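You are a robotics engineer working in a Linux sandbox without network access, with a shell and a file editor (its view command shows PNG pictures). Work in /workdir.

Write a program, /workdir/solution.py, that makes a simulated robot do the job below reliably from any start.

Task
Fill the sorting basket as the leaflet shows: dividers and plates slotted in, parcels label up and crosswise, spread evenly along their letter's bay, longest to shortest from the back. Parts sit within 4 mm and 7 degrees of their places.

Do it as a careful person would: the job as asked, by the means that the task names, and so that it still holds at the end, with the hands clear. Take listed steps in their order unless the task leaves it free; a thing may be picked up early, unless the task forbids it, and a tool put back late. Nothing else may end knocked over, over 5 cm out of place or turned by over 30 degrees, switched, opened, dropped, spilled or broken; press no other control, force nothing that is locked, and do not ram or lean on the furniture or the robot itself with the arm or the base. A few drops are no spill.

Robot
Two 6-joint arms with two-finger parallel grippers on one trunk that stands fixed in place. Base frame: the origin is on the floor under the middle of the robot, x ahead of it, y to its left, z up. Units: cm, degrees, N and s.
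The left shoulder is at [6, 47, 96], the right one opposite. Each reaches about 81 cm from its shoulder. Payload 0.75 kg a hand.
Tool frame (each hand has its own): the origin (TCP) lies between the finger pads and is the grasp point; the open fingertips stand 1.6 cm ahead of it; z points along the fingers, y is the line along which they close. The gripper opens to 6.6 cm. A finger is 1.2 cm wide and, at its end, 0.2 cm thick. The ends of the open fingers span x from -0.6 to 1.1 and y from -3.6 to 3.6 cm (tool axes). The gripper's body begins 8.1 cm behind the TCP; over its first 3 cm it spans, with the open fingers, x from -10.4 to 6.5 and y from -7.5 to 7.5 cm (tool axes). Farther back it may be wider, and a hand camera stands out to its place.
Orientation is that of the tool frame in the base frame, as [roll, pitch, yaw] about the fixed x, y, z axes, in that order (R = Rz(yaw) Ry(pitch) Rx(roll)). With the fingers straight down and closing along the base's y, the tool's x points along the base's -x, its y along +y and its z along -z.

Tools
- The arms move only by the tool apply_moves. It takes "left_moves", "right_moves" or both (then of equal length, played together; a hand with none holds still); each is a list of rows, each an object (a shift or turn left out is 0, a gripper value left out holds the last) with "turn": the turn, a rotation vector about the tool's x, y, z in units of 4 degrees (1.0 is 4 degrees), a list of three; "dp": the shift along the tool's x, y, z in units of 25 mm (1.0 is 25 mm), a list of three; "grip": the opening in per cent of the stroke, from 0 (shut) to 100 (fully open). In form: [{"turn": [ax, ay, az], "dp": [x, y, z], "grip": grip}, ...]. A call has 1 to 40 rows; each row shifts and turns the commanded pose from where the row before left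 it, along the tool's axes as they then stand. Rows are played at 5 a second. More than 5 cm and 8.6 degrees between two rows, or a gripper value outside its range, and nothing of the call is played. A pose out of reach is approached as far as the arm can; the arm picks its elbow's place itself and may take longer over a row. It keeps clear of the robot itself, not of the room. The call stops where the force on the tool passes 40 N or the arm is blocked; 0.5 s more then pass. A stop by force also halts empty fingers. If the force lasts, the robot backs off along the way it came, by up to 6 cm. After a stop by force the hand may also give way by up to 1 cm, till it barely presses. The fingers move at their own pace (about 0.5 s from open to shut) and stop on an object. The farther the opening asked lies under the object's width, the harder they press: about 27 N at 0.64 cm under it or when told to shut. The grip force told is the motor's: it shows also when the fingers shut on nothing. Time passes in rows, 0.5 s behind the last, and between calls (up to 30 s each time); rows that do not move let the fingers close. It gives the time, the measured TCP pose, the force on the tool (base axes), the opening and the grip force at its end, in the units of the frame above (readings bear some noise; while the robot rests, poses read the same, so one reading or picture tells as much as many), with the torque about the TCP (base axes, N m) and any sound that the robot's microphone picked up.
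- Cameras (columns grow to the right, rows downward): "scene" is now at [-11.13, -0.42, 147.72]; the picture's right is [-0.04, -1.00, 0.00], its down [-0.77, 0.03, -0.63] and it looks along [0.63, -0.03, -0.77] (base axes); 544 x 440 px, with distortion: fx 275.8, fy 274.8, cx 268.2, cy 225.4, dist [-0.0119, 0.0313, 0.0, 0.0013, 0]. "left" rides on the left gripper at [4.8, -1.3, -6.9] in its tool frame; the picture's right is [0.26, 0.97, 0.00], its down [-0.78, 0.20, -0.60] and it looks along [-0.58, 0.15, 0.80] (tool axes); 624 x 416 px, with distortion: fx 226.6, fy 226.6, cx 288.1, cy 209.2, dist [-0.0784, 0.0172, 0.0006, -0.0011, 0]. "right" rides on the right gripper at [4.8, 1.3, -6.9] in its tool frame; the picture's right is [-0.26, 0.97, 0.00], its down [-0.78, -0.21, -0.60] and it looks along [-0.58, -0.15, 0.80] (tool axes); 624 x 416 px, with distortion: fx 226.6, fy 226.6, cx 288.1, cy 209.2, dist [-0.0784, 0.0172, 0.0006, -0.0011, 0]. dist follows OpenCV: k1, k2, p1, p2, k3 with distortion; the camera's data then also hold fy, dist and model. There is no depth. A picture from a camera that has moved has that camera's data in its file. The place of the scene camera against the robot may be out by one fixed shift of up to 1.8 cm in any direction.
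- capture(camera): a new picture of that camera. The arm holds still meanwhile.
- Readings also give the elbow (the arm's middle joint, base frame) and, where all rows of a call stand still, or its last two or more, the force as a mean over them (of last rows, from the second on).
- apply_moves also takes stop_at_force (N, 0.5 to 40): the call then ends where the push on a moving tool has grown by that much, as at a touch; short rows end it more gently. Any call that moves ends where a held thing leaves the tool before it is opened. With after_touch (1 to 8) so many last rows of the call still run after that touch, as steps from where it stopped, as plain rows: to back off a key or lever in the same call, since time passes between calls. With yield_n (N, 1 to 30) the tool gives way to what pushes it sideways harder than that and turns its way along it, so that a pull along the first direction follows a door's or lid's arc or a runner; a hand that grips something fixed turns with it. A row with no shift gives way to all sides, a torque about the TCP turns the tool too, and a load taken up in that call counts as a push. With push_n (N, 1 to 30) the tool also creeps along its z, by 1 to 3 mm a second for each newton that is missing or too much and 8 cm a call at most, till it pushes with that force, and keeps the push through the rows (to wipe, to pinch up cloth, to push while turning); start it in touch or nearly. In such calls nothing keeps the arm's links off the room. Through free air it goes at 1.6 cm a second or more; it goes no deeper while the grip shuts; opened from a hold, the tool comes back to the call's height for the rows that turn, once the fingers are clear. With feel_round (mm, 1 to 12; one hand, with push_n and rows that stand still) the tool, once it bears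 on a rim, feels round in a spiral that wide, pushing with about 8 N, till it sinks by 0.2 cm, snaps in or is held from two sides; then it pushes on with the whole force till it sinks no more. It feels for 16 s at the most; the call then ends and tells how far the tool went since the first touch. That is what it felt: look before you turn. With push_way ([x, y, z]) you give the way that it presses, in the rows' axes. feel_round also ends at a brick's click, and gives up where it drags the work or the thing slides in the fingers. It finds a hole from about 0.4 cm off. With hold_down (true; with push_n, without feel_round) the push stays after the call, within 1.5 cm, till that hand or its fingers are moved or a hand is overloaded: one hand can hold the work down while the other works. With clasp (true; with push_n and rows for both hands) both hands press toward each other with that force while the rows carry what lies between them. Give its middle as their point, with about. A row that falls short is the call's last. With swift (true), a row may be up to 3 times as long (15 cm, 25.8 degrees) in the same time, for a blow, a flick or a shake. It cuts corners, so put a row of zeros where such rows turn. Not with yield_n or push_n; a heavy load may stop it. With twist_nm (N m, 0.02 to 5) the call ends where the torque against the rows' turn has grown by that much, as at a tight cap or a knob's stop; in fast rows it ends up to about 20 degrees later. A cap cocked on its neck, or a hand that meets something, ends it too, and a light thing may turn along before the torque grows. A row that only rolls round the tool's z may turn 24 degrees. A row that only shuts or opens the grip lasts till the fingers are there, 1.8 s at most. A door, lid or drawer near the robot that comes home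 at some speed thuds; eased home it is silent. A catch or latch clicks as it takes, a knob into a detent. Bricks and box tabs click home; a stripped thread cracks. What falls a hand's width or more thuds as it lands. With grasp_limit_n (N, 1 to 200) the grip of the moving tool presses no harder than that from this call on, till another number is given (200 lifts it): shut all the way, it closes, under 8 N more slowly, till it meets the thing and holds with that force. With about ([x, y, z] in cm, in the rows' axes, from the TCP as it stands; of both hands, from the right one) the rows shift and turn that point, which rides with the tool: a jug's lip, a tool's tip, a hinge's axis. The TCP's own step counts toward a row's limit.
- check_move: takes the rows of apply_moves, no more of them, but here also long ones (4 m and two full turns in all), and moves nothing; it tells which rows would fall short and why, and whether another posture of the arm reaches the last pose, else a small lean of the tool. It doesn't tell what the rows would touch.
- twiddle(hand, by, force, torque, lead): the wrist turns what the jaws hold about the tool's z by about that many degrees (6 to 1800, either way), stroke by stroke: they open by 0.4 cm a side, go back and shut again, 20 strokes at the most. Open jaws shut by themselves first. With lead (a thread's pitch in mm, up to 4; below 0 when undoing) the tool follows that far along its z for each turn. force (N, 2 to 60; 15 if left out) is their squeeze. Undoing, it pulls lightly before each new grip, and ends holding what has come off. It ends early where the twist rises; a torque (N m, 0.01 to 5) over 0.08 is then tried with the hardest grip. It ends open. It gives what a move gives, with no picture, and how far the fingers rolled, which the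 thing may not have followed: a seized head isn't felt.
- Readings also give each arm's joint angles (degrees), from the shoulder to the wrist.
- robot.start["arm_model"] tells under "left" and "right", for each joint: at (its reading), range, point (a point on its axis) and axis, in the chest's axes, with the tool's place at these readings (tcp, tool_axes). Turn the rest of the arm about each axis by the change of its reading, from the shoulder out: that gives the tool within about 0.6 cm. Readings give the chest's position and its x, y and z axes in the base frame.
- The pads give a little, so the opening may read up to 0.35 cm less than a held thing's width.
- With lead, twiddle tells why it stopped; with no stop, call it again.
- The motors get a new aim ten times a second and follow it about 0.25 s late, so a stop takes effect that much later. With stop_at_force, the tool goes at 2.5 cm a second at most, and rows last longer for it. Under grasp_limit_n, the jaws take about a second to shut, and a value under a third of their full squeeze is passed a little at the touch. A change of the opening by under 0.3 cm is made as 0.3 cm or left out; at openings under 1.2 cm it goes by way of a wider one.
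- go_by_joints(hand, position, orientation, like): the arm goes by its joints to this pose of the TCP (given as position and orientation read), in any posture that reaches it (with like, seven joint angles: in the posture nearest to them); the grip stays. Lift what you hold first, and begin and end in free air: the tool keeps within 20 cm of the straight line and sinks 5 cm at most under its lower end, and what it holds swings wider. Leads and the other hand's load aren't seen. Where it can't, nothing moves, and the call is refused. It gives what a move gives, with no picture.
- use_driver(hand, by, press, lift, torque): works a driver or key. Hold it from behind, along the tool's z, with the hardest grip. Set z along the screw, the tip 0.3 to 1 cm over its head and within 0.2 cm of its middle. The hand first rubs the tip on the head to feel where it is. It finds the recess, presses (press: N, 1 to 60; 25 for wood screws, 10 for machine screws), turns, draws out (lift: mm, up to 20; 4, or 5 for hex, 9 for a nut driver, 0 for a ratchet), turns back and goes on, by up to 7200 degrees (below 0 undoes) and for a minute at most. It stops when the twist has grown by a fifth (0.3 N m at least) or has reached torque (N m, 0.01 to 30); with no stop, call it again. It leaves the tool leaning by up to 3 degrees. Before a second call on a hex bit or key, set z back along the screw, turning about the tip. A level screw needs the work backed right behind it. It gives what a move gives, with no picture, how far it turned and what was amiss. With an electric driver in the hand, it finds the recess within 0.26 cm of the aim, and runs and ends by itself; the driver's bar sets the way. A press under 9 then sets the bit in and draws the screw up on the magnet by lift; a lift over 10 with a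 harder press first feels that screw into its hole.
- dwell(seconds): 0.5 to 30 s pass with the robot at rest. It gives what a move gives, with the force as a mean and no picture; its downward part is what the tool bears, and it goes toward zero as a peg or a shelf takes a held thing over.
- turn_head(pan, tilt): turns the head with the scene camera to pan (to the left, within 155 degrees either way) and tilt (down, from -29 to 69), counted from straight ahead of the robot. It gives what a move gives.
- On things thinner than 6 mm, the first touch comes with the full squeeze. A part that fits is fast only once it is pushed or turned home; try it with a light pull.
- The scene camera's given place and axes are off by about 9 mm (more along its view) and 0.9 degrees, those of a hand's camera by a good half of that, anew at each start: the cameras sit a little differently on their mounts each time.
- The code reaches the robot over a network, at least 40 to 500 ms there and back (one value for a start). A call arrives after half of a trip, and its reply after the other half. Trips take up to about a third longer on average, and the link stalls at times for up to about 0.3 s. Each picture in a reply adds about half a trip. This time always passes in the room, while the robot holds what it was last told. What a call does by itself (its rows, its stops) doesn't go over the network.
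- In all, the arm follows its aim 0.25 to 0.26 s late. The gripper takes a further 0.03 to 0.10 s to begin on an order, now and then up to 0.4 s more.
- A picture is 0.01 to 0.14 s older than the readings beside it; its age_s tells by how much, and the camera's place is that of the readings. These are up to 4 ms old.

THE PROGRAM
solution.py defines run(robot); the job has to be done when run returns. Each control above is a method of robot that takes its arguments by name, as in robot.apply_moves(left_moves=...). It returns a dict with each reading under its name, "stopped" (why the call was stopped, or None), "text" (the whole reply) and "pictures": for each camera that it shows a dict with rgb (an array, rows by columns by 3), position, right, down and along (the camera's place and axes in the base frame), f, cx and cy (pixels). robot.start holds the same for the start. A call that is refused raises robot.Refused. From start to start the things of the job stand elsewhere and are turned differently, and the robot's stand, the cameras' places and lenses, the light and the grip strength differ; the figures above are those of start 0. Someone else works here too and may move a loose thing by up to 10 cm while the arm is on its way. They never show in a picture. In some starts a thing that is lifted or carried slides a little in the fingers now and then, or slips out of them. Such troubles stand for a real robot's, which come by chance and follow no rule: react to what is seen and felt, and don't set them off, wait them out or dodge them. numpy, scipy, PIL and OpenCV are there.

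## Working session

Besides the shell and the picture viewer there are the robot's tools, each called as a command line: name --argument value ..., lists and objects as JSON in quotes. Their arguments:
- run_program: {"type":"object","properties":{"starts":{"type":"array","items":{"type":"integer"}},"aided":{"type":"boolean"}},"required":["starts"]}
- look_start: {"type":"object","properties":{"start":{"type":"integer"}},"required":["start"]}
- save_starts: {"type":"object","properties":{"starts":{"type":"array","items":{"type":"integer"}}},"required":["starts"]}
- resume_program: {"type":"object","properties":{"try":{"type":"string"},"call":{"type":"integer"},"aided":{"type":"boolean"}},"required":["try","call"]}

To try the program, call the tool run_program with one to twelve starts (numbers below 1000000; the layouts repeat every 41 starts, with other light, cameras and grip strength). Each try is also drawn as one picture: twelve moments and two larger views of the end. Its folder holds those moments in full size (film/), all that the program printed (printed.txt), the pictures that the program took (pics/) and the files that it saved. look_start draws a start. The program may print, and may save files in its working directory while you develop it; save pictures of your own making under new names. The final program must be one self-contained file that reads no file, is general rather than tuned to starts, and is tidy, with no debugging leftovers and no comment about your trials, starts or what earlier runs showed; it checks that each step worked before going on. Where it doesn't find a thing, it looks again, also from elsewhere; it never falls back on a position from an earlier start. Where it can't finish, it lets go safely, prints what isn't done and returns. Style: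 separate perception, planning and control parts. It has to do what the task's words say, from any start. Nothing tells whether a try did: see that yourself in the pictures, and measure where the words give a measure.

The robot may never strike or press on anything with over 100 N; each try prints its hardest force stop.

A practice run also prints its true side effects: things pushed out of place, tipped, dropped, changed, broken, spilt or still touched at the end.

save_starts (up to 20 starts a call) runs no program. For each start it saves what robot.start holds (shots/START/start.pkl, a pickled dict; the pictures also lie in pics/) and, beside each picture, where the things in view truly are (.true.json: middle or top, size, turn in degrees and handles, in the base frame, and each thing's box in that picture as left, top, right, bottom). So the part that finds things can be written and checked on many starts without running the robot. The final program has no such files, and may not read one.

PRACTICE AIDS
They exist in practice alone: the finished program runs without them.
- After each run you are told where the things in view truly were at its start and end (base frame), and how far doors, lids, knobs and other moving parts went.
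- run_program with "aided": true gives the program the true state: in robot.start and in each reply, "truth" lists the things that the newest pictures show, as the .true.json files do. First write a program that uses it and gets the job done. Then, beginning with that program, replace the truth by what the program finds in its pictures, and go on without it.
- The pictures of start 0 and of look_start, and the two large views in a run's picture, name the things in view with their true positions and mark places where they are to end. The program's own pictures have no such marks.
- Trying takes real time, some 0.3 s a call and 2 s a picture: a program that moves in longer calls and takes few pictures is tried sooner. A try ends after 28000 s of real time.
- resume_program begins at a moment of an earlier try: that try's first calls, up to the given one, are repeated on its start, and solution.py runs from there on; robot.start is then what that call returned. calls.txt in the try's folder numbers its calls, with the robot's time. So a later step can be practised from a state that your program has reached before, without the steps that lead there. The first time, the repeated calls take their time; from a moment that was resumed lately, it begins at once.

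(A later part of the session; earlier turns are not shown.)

```bash
cd /workdir && python3 tmp/fin.py 049; ls runs | tail -20; wc -l src/*.py
```

```text
049_start101 15 basket [-0.1 -0.1] -90.0 0.0 rel [(0.26, 'flat', -90.0), (0.2, 'basket', -90.0)] abs [(0.31, 'basket'), (0.24, 'stubby')]
049_start109 15 basket [ 0.  -0.1] -90.0 0.3 rel [(0.24, 'slim', -92.0), (0.23, 'basket', -90.0)] abs [(0.22, 'long'), (0.21, 'flat')]
049_start94 15 basket [ 0.  -0.1] -89.0 0.5 rel [(0.3, 'wide', -86.0), (0.25, 'basket', -89.0)] abs [(0.36, 'wide'), (0.34, 'roll')]
049_start96 15 basket [0. 0.] -90.0 0.0 rel [(0.27, 'roll', -90.0), (0.22, 'slim', -90.0)] abs [(0.27, 'roll'), (0.22, 'slim')]
049_start98 15 basket [0.1 0. ] -90.0 -0.3 rel [(0.3, 'tiny', -93.0), (0.29, 'wide', -91.0)] abs [(0.44, 'tiny'), (0.4, 'basket')]
049_start99 15 basket [ 0.1 -0.1] -90.0 0.3 rel [(0.26, 'basket', -90.0), (0.21, 'stubby', -91.0)] abs [(0.3, 'basket'), (0.28, 'slim')]
046_start91
046_start95
047_start84
047_start87
047_start88
047_start89
047_start90
047_start93
048_start102
048_start104
048_start111
048_start84
048_start94
048_start97
049_start101
049_start109
049_start94
049_start96
049_start98
049_start99
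   134 src/10_geometry.py
   148 src/20_robot.py
   143 src/30_kit.py
   118 src/35_world.py
   191 src/40_views.py
   247 src/42_basket.py
   429 src/44_parts.py
    75 src/50_routes.py
   445 src/52_grips.py
   122 src/54_basket_plans.py
   191 src/60_arm.py
   106 src/62_rig.py
   248 src/63_eyes.py
   295 src/64_handling.py
   168 src/70_job.py
  3060 total
```

```bash
cd /workdir && cat tmp/fin.py; ls runs/049_start98 | head -20; wc runs/049_start*/log.txt
```

```text
"""true errors of the parts against the true basket and against its home, from the last saved truths of runs"""
import glob,pickle,sys,numpy as np
np.set_printoptions(precision=2,suppress=True,linewidth=200)
P={'thick':(8.68,11.17),'flat':(1.68,11.17),'roll':(-4.3,11.17),'tiny':(-9.48,11.17),'long':(7.9,0),'short':(-.03,0),'slim':(-7.9,0),'wide':(7.98,-11.17),'square':(-.12,-11.17),'stubby':(-8.03,-11.17),'blue':(15.1,11.17),'green':(15.1,0),'yellow':(15.1,-11.17)}
for d in sorted(sum([glob.glob('runs/%s*_start*'%a) for a in sys.argv[1:]],[])):
    fs=sorted(glob.glob(d+'/v*.pkl'));T=pickle.load(open(fs[-1],'rb'))['truth']
    home=next(t for f in fs for t in pickle.load(open(f,'rb'))['truth'] if t['name']=='sorting basket')['centre'][:2]
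    rows=[(t['name'].split()[0],np.array(t['centre'][:2]),t['yaw']) for t in T if t['name'].split()[0] in P or 'divider' in t['name']]
    pl=lambda n,c:np.array(P.get(n,(0,5.57*np.sign(c[1]-home[1]))))
    fix=[(pl(n,c),c) for n,c,y in rows if n in('blue','green','yellow')]
    b=next((t for f in fs[::-1][:8] for t in pickle.load(open(f,'rb'))['truth'] if t['name']=='sorting basket'),None)
    a=np.arctan2(fix[-1][1][0]-fix[0][1][0],abs(fix[-1][1][1]-fix[0][1][1])) if len(fix)==3 else 0
    o=np.array(b['centre'][:2]) if b else np.array(home)
    R=np.array([[np.cos(a),-np.sin(a)],[np.sin(a),np.cos(a)]])
    rel=sorted([(round(np.linalg.norm(c-o-R@pl(n,c)),2),n,y) for n,c,y in rows])[::-1];ab=sorted([(round(np.linalg.norm(c-home-pl(n,c)),2),n) for n,c,y in rows])[::-1]
    print(d[5:],len(rows),'basket',o-home if b else None,b and b['yaw'],'%.1f'%np.degrees(a),'rel',[(float(x),n,y) for x,n,y in rel[:2]],'abs',[(float(x),n) for x,n in ab[:2]])
calls.txt
film
film.png
log.txt
pics
printed.txt
solution.py
trace.txt
v000.pkl
v001.pkl
v002.pkl
v003.pkl
v004.pkl
v005.pkl
v006.pkl
v007.pkl
v008.pkl
v009.pkl
v010.pkl
v011.pkl
   318   4345  22339 runs/049_start101/log.txt
   246   3722  18729 runs/049_start109/log.txt
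   513   6702  34691 runs/049_start94/log.txt
   259   3950  19602 runs/049_start96/log.txt
   367   5808  29622 runs/049_start98/log.txt
   286   4216  21192 runs/049_start99/log.txt
  1989  28743 146175 total
```

```bash
cd /workdir; cat src/70_job.py src/64_handling.py
```

```text
# ======================================================================================================================
# The job
# ======================================================================================================================

class NoWay(Exception):
    """A part is not to be found, or cannot be brought to its place."""


class Job:
    """Does the leaflet's steps in their order, and tries again where something goes wrong."""

    WELL_PLACED, PLACED = (0.2, 3.5), (0.31, 5.5)
    MOST_STEPS, MOST_TROUBLES = 24, 5  # for one part at a time

    def __init__(self, robot):
        self.mishaps = (Trouble, robot.Refused, ValueError, LookupError, cv2.error)
        self.rig = Rig(robot)
        self.eyes = Eyes(self.rig)
        self.world = self.handler = None
        self.drags, self.slides = collections.Counter(), collections.Counter()

    def attempt(self, action, *arguments):
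        """Runs an action, and gets the hands clear if it fails. Tells whether it ran to its end."""
        try:
            action(*arguments)
            return True
        except self.mishaps as mishap:
            print(f"trouble: {mishap}")
        if self.handler:
            with contextlib.suppress(*self.mishaps):
                self.handler.back_off()
                self.eyes.relocate_basket()
        return False

    def prepare(self):
        if not self.handler:
            self.eyes.find_basket()
            self.world, self.handler = self.rig.world, Handler(self.rig, self.eyes)
        self.eyes.survey()
        for part in PARTS:
            if part not in self.world.poses:
                self.eyes.search(part, self.last_seen(part))

    def last_seen(self, part):
        """Where to begin looking for a part. One not yet seen may stand by its like, or lie behind the basket."""
        likes = [pose for each, pose in self.world.poses.items() if each.kind == part.kind != "parcel"]
        return self.world.last_seen.get(part, (likes or [self.world.board @ shift(BOARD_HALF[0])])[0][:3, 3])

    def bring_basket_near(self, parts):
        """Slides the basket to where the hands reach all of it, unless the parts can be dragged as it stands."""
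        places = [] if all(map(self.drag_for, parts)) else working_places(self.world)
        if places and not alike(self.world.basket, places[0], 2.5, 6.0):
            self.handler.slide_basket(places[0], (0.6, 1.0))
            self.eyes.study_floor(3, doubt=2.0)

    def return_basket(self):
        if not alike(self.world.basket, self.world.home, 0.25, 0.7):
            self.handler.slide_basket(self.world.home, (0.08, 0.2))

    def is_done(self, part):
        return self.world.in_place(part, *(self.WELL_PLACED if self.drags[part] < 2 else self.PLACED))

    def drag_for(self, part):
        """How to drag a part to its place as the basket stands, or None."""
        if part in self.world.poses and self.drags[part] % 6 < 5:
            return Planner(self.world, part, self.world.target(part)).drag_from(self.world.poses[part])

    def step(self, part):
        """Takes the next step toward a part's place."""
        world, hand = self.world, self.rig.holder()
        if hand:
            return self.carry_on(hand)
        if part not in world.poses:
            if not self.eyes.search(part, self.last_seen(part)):
                raise NoWay(f"the {part.name} is not to be found")
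            return
        reach = self.drag_for(part)
        if reach or world.in_place(part, *self.PLACED):
            self.drags[part] += 1
            return reach and self.handler.drag(part, reach)
        reach, cost = Planner(world, part, world.target(part)).from_rest(world.poses[part])
        if cost > 30 and self.slides[part] < 2:
            cost_there, place = best_working_place(world, part)
            if cost_there < cost - 5 and not alike(place, world.basket, 1.0, 3.0):
                self.slides[part] += 1
                return self.handler.slide_basket(place, (0.3, 1.0))
        if not reach:
            self.eyes.search_anew(part)
            raise NoWay(f"no way to bring the {part.name} to its place")
        world.poses[part] = reach.pose
        self.handler.pick(part, reach)

    def carry_on(self, hand):
        held = self.rig.held[hand]
        planner = Planner(self.world, held.part, self.world.target(held.part))
        step = planner.from_hand(hand, held.final_grip, held.width)
        if isinstance(step, Handover):
            return self.handler.hand_over(hand, step)
        self.handler.put(step or planner.set_down(hand, held.final_grip, held.width, held.origin))
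        self.drags[held.part] = 0

    def set_down(self, hand):
        held = self.rig.held[hand]
        planner = Planner(self.world, held.part, self.world.target(held.part))
        self.handler.put(planner.set_down(hand, held.final_grip, held.width, held.origin))

    def let_go(self):
        for way in (self.set_down, self.set_down, self.set_down, self.handler.lay_down):
            if self.rig.holder():
                self.attempt(way, self.rig.holder())

    def bring(self, part):
        troubles = 0
        try:
            for _ in range(self.MOST_STEPS):
                if not self.is_done(part) and troubles < self.MOST_TROUBLES:
                    troubles += not self.attempt(self.step, part)
        except NoWay as reason:
            print(reason)
        self.let_go()

    def review(self):
        """Measures all parts once more, and takes a closer look at those that are not in place."""
        view = self.eyes.relocate_basket()
        for part in PARTS:
            if self.world.in_place(part, 1.0, 10.0):
                view = self.eyes.measure(part, view)
            if part in self.world.poses and part in self.undone():
                view = self.eyes.measure(part) or view

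    def undone(self):
        return [part for part in PARTS if not (self.world and self.world.in_place(part, *self.PLACED))]

    def fill(self):
        """Goes through the leaflet's steps, with two tries at each, and again for what is not in place after that."""
        for _ in range(3):
            for step, _ in itertools.product((DIVIDERS, PLATES, PARCELS), range(2)):
                todo = [part for part in self.undone() if part in step]
                self.attempt(self.bring_basket_near, todo)
                for part in todo:
                    self.bring(part)
            self.attempt(self.review)
            if not self.undone():
                return

    def put_basket_back(self):
        """Returns the basket to where it stood. Tells whether all in it has stayed in place."""
        undone, before = self.undone(), self.world.basket
        for _ in range(3):
            self.attempt(self.return_basket)
        if self.world.basket is not before:
            self.attempt(self.review)
        return set(self.undone()) <= set(undone)

    def run(self):
        if any(self.attempt(self.prepare) for _ in range(3)):
            for _ in range(3):
                self.fill()
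                if self.put_basket_back():
                    break
        if self.world:
            self.attempt(self.rig.park, *HANDS)
        undone = ", ".join(part.name for part in self.undone())
        print(f"Not in place: {undone}." if undone else "The basket is filled as the leaflet shows.")


def run(robot):
    Job(robot).run()
# ======================================================================================================================
# Control: taking, passing, placing and inserting parts
# ======================================================================================================================

SQUEEZE = {"parcel": 15.0, "plate": 200.0, "divider": 200.0}
LIGHT_SQUEEZE, SCOOP_SQUEEZE = 6.0, 15.0
AS_PLANNED = (0.4, 5.0)  # how far things may lie from where a plan has them
# Points of a part that its slot holds, and how far along and across the slot they may seem to be off.
SEATS = {"plate": ([(0, 0, -1.2)], (0.7, 0.42)), "divider": ([(-12, 0, -1.2), (12, 0, -1.2)], (1.6, 0.55))}


def centred(part, grip, opening):
    """The grip after the fingers have pushed the part to their middle, and squared it up unless it has stuck askew."""
    axis = np.argmax(abs(grip[:3, 1]))
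    closing = np.eye(3)[axis] * np.sign(grip[axis, 1])
    squaring = np.cross(grip[:3, 1], closing) * (opening < part.size[axis] + 0.15)
    rotation = Rotation.from_rotvec(squaring).as_matrix() @ grip[:3, :3]
    return make_pose(rotation, apply(grip, [PAD])[0] * (closing == 0) - rotation @ PAD)


class Handler:
    """Carries out the steps of a plan. A step ends early where a look shows that the plan no longer holds."""

    def __init__(self, rig, eyes):
        self.rig, self.eyes, self.world = rig, eyes, rig.world
        self.drag_lead = collections.defaultdict(shift)  # how far beyond its place each parcel has to be dragged
        self.upset = set()  # parts with which there has been trouble, and whose grip is therefore in doubt

    def _check_hold(self, hand):
        held = self.rig.held[hand]
        if not held.fits(self.rig.arms[hand].opening):
            raise Trouble(f"the {held.part.name} has slipped out of the fingers")

    def _shut_on(self, hand, part, pose, width, origin):
        """Shuts the fingers on a part that is at a pose. Tells whether they hold it."""
        arm = self.rig.arms[hand]
        grip = inverse(pose) @ arm.tool
        arm.grip(0, SQUEEZE[part.kind])
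        held = Held(part, centred(part, grip, arm.opening), width, origin)
        self.rig.held[hand] = held if held.fits(arm.opening) else None
        return self.rig.held[hand] is not None

    def _withdraw(self, reach):
        arm = self.rig.arms[reach.hand]
        self.rig.held[reach.hand] = None
        arm.grip(reach.opening)
        arm.through(way_up(arm.tool, reach.lift)[1:])

    def _straddle(self, part, reach):
        """Brings the open fingers round a part. Gives the tool's aim, or None if the part is not as planned."""
        rig, hand, arm = self.rig, reach.hand, self.rig.arms[reach.hand]
        rig.open(hand)
        rig.go(hand, way_up(reach.tool, reach.lift)[-1])
        if not self.eyes.confirm(part, hand) or not alike(self.world.poses[part], reach.pose, *AS_PLANNED):
            return None
        way = way_up(self.world.poses[part] @ inverse(reach.pose) @ reach.tool, reach.lift)
        rig.open(hand, reach.opening)
        arm.through(way[-2:2:-1], 2.5)
        arm.settle(way[3], (0.25, 0.25, 0.4, 2, 2, 2), tries=3)
        arm.through(way[2::-1], 1.5)
        arm.settle(way[0], (0.2, 0.2, 0.15, 1.5, 1.5, 1.0), tries=3)
        return way[0]

    def _leave(self, part, reach, pose):
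        """Lets go of a part at a pose, and measures where it has come to rest."""
        self.world.poses[part] = pose
        self._withdraw(reach)
        self.rig.open(reach.hand)
        self.eyes.measure(part, self.eyes.picture(reach.hand))

    def _scoop(self, reach):
        """Pinches a toppled divider and raises its edge until it hangs in line with the fingers. Gives its pose."""
        arm = self.rig.arms[reach.hand]
        arm.grip(0, SCOOP_SQUEEZE)
        arm.draw_up(4.0)
        return arm.tool @ inverse(reach.grip)

    def pick(self, part, reach):
        if self._straddle(part, reach) is None:
            return
        arm, origin = self.rig.arms[reach.hand], self.world.poses[part]
        self.world.forget(part)
        pose = self._scoop(reach) if has_toppled(part, origin) else origin
        if not self._shut_on(reach.hand, part, pose, reach.width, origin):
            self._withdraw(reach)
            raise Trouble(f"the fingers missed the {part.name}")
        way = way_up(arm.tool, reach.lift, part)
        if not arm.draw_up(min(SLOT_DEPTH[part.kind], reach.lift - 2)):
            self._leave(part, reach, origin)
            raise Trouble(f"the {part.name} sticks")
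        arm.through(way[way[:, 2, 3] > arm.tool[2, 3] + 0.3], 1.5)

    def drag(self, part, reach):
        """Takes light hold of a parcel that lies near its place, and drags it there."""
        world, arm, aim = self.world, self.rig.arms[reach.hand], self._straddle(part, reach)
        if aim is None:
            return
        grip = inverse(world.poses[part]) @ aim
        along = (inverse(aim) @ arm.tool)[:3, 3] * [1, 0, 1]
        goal = self.drag_lead[part] @ world.target(part) @ grip @ shift(*along)
        arm.grip(0, LIGHT_SQUEEZE)
        arm.line(goal, 0.7, free=False)
        arm.settle(goal, (0.07, 0.07, 0.2, 2, 2, 1.2), inverse(grip)[:3, 3], free=False)
        self._leave(part, reach, world.target(part))
        if world.in_place(part, 0.7, 10.0):
            self.drag_lead[part] = shift(*0.7 * (world.target(part) - world.poses[part])[:2, 3]) @ self.drag_lead[part]

    def put(self, reach):
        """Sets the held part down or slots it in, and measures where it has come to rest."""
        rig, world, hand, arm = self.rig, self.world, reach.hand, self.rig.arms[reach.hand]
        held, basket, inside = rig.held[hand], world.basket, world.in_basket(reach.pose)
        part = held.part

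        def look(looker):
            """Gives the part's place and the tool's pose for it, as they now are."""
            self._check_hold(hand)
            view = self.eyes.check_grip(hand, looker)
            if inside:
                self.eyes.track_basket(view)
            moved = world.basket @ inverse(basket) if inside else np.eye(4)
            return moved @ reach.pose, moved @ reach.tool @ inverse(reach.grip) @ held.final_grip

        rig.go(hand, way_up(reach.tool, reach.lift, part)[-1])
        if part.kind == "divider" and part in self.upset and self.eyes.inspect(hand):
            self.eyes.check_grip(hand, other(hand))
            rig.park(other(hand))
        pose, tool = look(hand)
        if not alike(tool, reach.tool, *AS_PLANNED):
            return
        way, above = way_up(tool, reach.lift, part), shift(z=SLOT_DEPTH[part.kind] + HOVER[part.kind] + 0.3) @ tool
        arm.through([*way[way[:, 2, 3] > above[2, 3] + 1][-2::-1], above])
        middle = inverse(held.grip)[:3, 3]
        arm.settle(above, (0.2, 0.2, 0.3, 2, 2, 2), middle, tries=3)
        if part.kind == "parcel":
            pose, tool = look(hand)
            arm.line(shift(z=0.12) @ tool, 1.0)
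            arm.settle(shift(z=0.12) @ tool, (0.1, 0.1, 0.12, 2, 2, 1.5), middle)
        else:
            looker = other(hand) if part.kind == "plate" and self.eyes.watch(hand) else hand
            pose = self._insert(reach, Entry.best(rig.obstacles(hand), hand, pose, held), looker, look)
            rig.park(other(hand))
        self._leave(part, reach, pose)

    def _insert(self, reach, entry, looker, look):
        """Dips the held part at the likeliest places of its slot until it goes in. Gives the slot's pose."""
        arm, held = self.rig.arms[reach.hand], self.rig.held[reach.hand]
        search = SlotSearch(held.part, entry.tilt != 0)
        if entry.tilt:
            arm.line(shift(z=0.3) @ entry.tools(reach.pose, held)[0])
        for _ in range(3 if held.part.kind == "divider" and held.part not in self.upset else 12):
            seat, tool = look(looker)
            if not alike(tool, reach.tool, 1.0, 7.0):
                raise Trouble(f"the {held.part.name} has turned in the fingers")
            aim, to_lead = seat @ search.best_guess(), inverse(held.grip) @ entry.lead
            over, mouth, inside, *squaring = entry.tools(aim, held)
            arm.line(over, 1.0, free=False)
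            arm.settle(over, (0.08, 0.08, 0.2, 0.8, 0.8, 0.5), to_lead[:3, 3], tries=5)
            arm.line(mouth, 0.7, free=False)
            met = inverse(seat) @ arm.tool @ to_lead
            if not arm.sinks([inside], 0.4):
                search.failed_at(met)
            elif (not entry.tilt or arm.sinks(squaring, 0.5)) and self._push_home(reach.hand, aim):
                if self._is_seated(reach.hand, looker, seat):
                    return seat
                search.failed_at(met)
            if held.pivots:
                arm.grip(0)
            arm.line(shift(z=(over - arm.tool)[2, 3] + 0.2) @ arm.tool, 1.0, free=False)
        raise Trouble(f"the {held.part.name} does not go in")

    def _push_home(self, hand, slot):
        """Takes a part that has entered its slot down to the bottom. Tells whether it got there."""
        arm, held = self.rig.arms[hand], self.rig.held[hand]
        if held.pivots:
            arm.grip(0, LIGHT_SQUEEZE)
        return arm.sinks([shift(z=-0.25) @ slot @ held.final_grip], 1.3 * HOVER[held.part.kind])

    def _is_seated(self, hand, looker, seat):
        """Whether a part that has gone down is in its slot, rather than beside it."""
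        arm, held = self.rig.arms[hand], self.rig.held[hand]
        arm.relax()
        pose = self.eyes.held_pose(self.eyes.picture(looker), hand, seat[2, 3] - 0.8) if looker != hand else None
        pose = arm.tool @ inverse(held.final_grip) if pose is None else pose
        feet, leeway = SEATS[held.part.kind]
        return (abs(apply(inverse(seat) @ pose, feet) - feet)[:, :2] < leeway).all()

    def hand_over(self, giver, step):
        rig, taker, held = self.rig, step.hand, self.rig.held[giver]
        arm, planned = rig.arms[taker], held.grip
        rig.go(giver, step.pose @ held.grip)
        rig.open(taker)
        rig.route(taker, solve_joints(taker, step.pose @ step.grip @ shift(z=-HANDOVER_BACK)))
        self._check_hold(giver)
        self.eyes.check_grip(giver)
        self.eyes.check_grip(giver, looker=taker)
        if not alike(held.grip, planned, *AS_PLANNED):
            return
        pose, leaver = rig.arms[giver].tool @ inverse(held.grip), taker
        tool = pose @ step.grip
        rig.open(taker, min(step.width + 2 * HANDOVER_GAP, FULL_OPENING))
        try:
            arm.line(tool @ shift(z=-3.0), 2.0)
            arm.settle(tool @ shift(z=-3.0), (0.2, 0.2, 0.2, 2, 2, 2), tries=3)
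            arm.line(tool, 1.2)
            arm.settle(tool, (0.15, 0.15, 0.15, 2, 2, 2), tries=3)
            if not self._shut_on(taker, held.part, pose, step.width, held.origin):
                raise Trouble(f"the {taker} hand missed the {held.part.name}")
            leaver = giver
        finally:
            rig.held[leaver] = None
            rig.arms[leaver].grip((held if leaver == giver else step).width + 2 * HANDOVER_GAP)
            rig.arms[leaver].line(rig.arms[leaver].tool @ shift(z=-HANDOVER_BACK), 2.0)

    def slide_basket(self, goal, tolerance):
        """Slides the basket by its front rim until it is within a length and an angle of the goal."""
        rig, world, before = self.rig, self.world, self.world.basket
        grips = {hand: rim_grip(hand, before, goal) for hand in HANDS}
        rig.park(*HANDS)
        for hand, grip in grips.items():
            rig.open(hand, 4.5)
            rig.route(hand, solve_joints(hand, before @ grip @ shift(z=-RIM_BACK)))
            self.eyes.track_basket(self.eyes.picture(hand))
        if not alike(world.basket, before, 1.0, 3.0):
            raise Trouble("the basket has moved")
        with contextlib.ExitStack() as afterwards:
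            for hand, arm in rig.arms.items():
                arm.line(world.basket @ grips[hand])
                afterwards.callback(self._leave_rim, hand)
                arm.settle(world.basket @ grips[hand], (0.15, 0.15, 0.15, 2, 2, 1))
            for arm in rig.arms.values():
                arm.grip(0)
                afterwards.callback(arm.relax)
                if abs(arm.opening - RIM_WIDTH) > 0.6:
                    raise Trouble("the fingers missed the basket's rim")
            self._steer_basket(goal, tolerance)
        self.eyes.relocate_basket()

    def _steer_basket(self, goal, tolerance):
        """Moves the held basket in ever shorter stretches, for friction lets it be steered only while it slides.

        A pulled basket chatters and shakes its parcels about, unless it is pressed down a little and drawn briskly.
        """
        world, arms = self.world, self.rig.arms.values()
        way = (goal - world.basket)[:2, 3] @ goal[:2, 0]
        ahead, pace, short = goal[:2, 0] * np.sign(way + 1e-9), 0.5, 0.3
        if way < -1 and any(world.in_basket(world.poses[part]) for part in PARCELS if part in world.poses):
            play(self.rig.robot, {arm: arm.commands_under_load(shift(z=[-0.6])) for arm in arms})
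            pace, short = 1.5, 0.0
        for count in range(12):
            if alike(world.basket, goal, *np.multiply(tolerance, max(count / 3, 1))):
                return
            left = max((goal - world.basket)[:2, 3] @ ahead, 0.0)
            motions = blend(world.basket, shift(*-ahead * min(short * left, 3.0)) @ goal, pace) @ inverse(world.basket)
            before = [arm.tool for arm in arms]
            play(self.rig.robot, {arm: arm.commands_under_load(motions) for arm in arms})
            world.move_basket(carried_along(world.basket, before, [arm.tool for arm in arms]))
            self.eyes.track_basket_by_both()

    def _leave_rim(self, hand):
        arm = self.rig.arms[hand]
        arm.grip(4.5)
        arm.line(arm.tool @ shift(z=-RIM_BACK))
        self.rig.open(hand)

    def back_off(self):
        """After trouble: notes a part that is no longer held, and lifts the hands clear of what is round them."""
        rig = self.rig
        for hand, arm in rig.arms.items():
            arm.slack.distrust()
            if held := rig.held[hand]:
                self.upset.add(held.part)
                arm.grip(0, SQUEEZE[held.part.kind])
                if not held.fits(arm.opening):
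                    self.world.last_seen[held.part] = (arm.tool @ inverse(held.grip))[:3, 3]
                    rig.held[hand] = held = None
            if Obstacles(self.world).clearance(apply(arm.tool, rig.points(hand))) < 2.2 or arm.tool[2, 3] < 84:
                arm.through(way_up(arm.tool, 10.0, held and held.part)[1:], 1.5)
            if not held:
                rig.open(hand)

    def lay_down(self, hand):
        """Lowers the held part, however it is held, to the freest place on the hand's side of the board."""
        arm, held = self.rig.arms[hand], self.rig.held[hand]
        x, y, yaw = grid(range(-12, 1, 3), SIDE[hand] * np.arange(28, 39, 3), (-90, 0, 90))
        tools = self.world.board @ flat_pose(x, y, 24, yaw) @ turn("y", 180)
        points = apply(tools, self.rig.points(hand))
        rooms = (points[..., 2] - Obstacles(self.world).at(points)[..., -2]).min(axis=1) - 0.5
        best = np.argmax(rooms - joint_cost(solve_joints(hand, shift(z=[0, -16]) @ tools[:, None])))
        self.rig.go(hand, tools[best])
        with contextlib.suppress(Trouble):
            arm.line(shift(z=-rooms[best]) @ tools[best], 1.0, free=False, stop_at_force=12)
        self.world.last_seen[held.part] = arm.tool[:3, 3]
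        self._withdraw(Reach(hand, None, held.grip, held.width, arm.tool, held.width + 1.5, 10.0))
```

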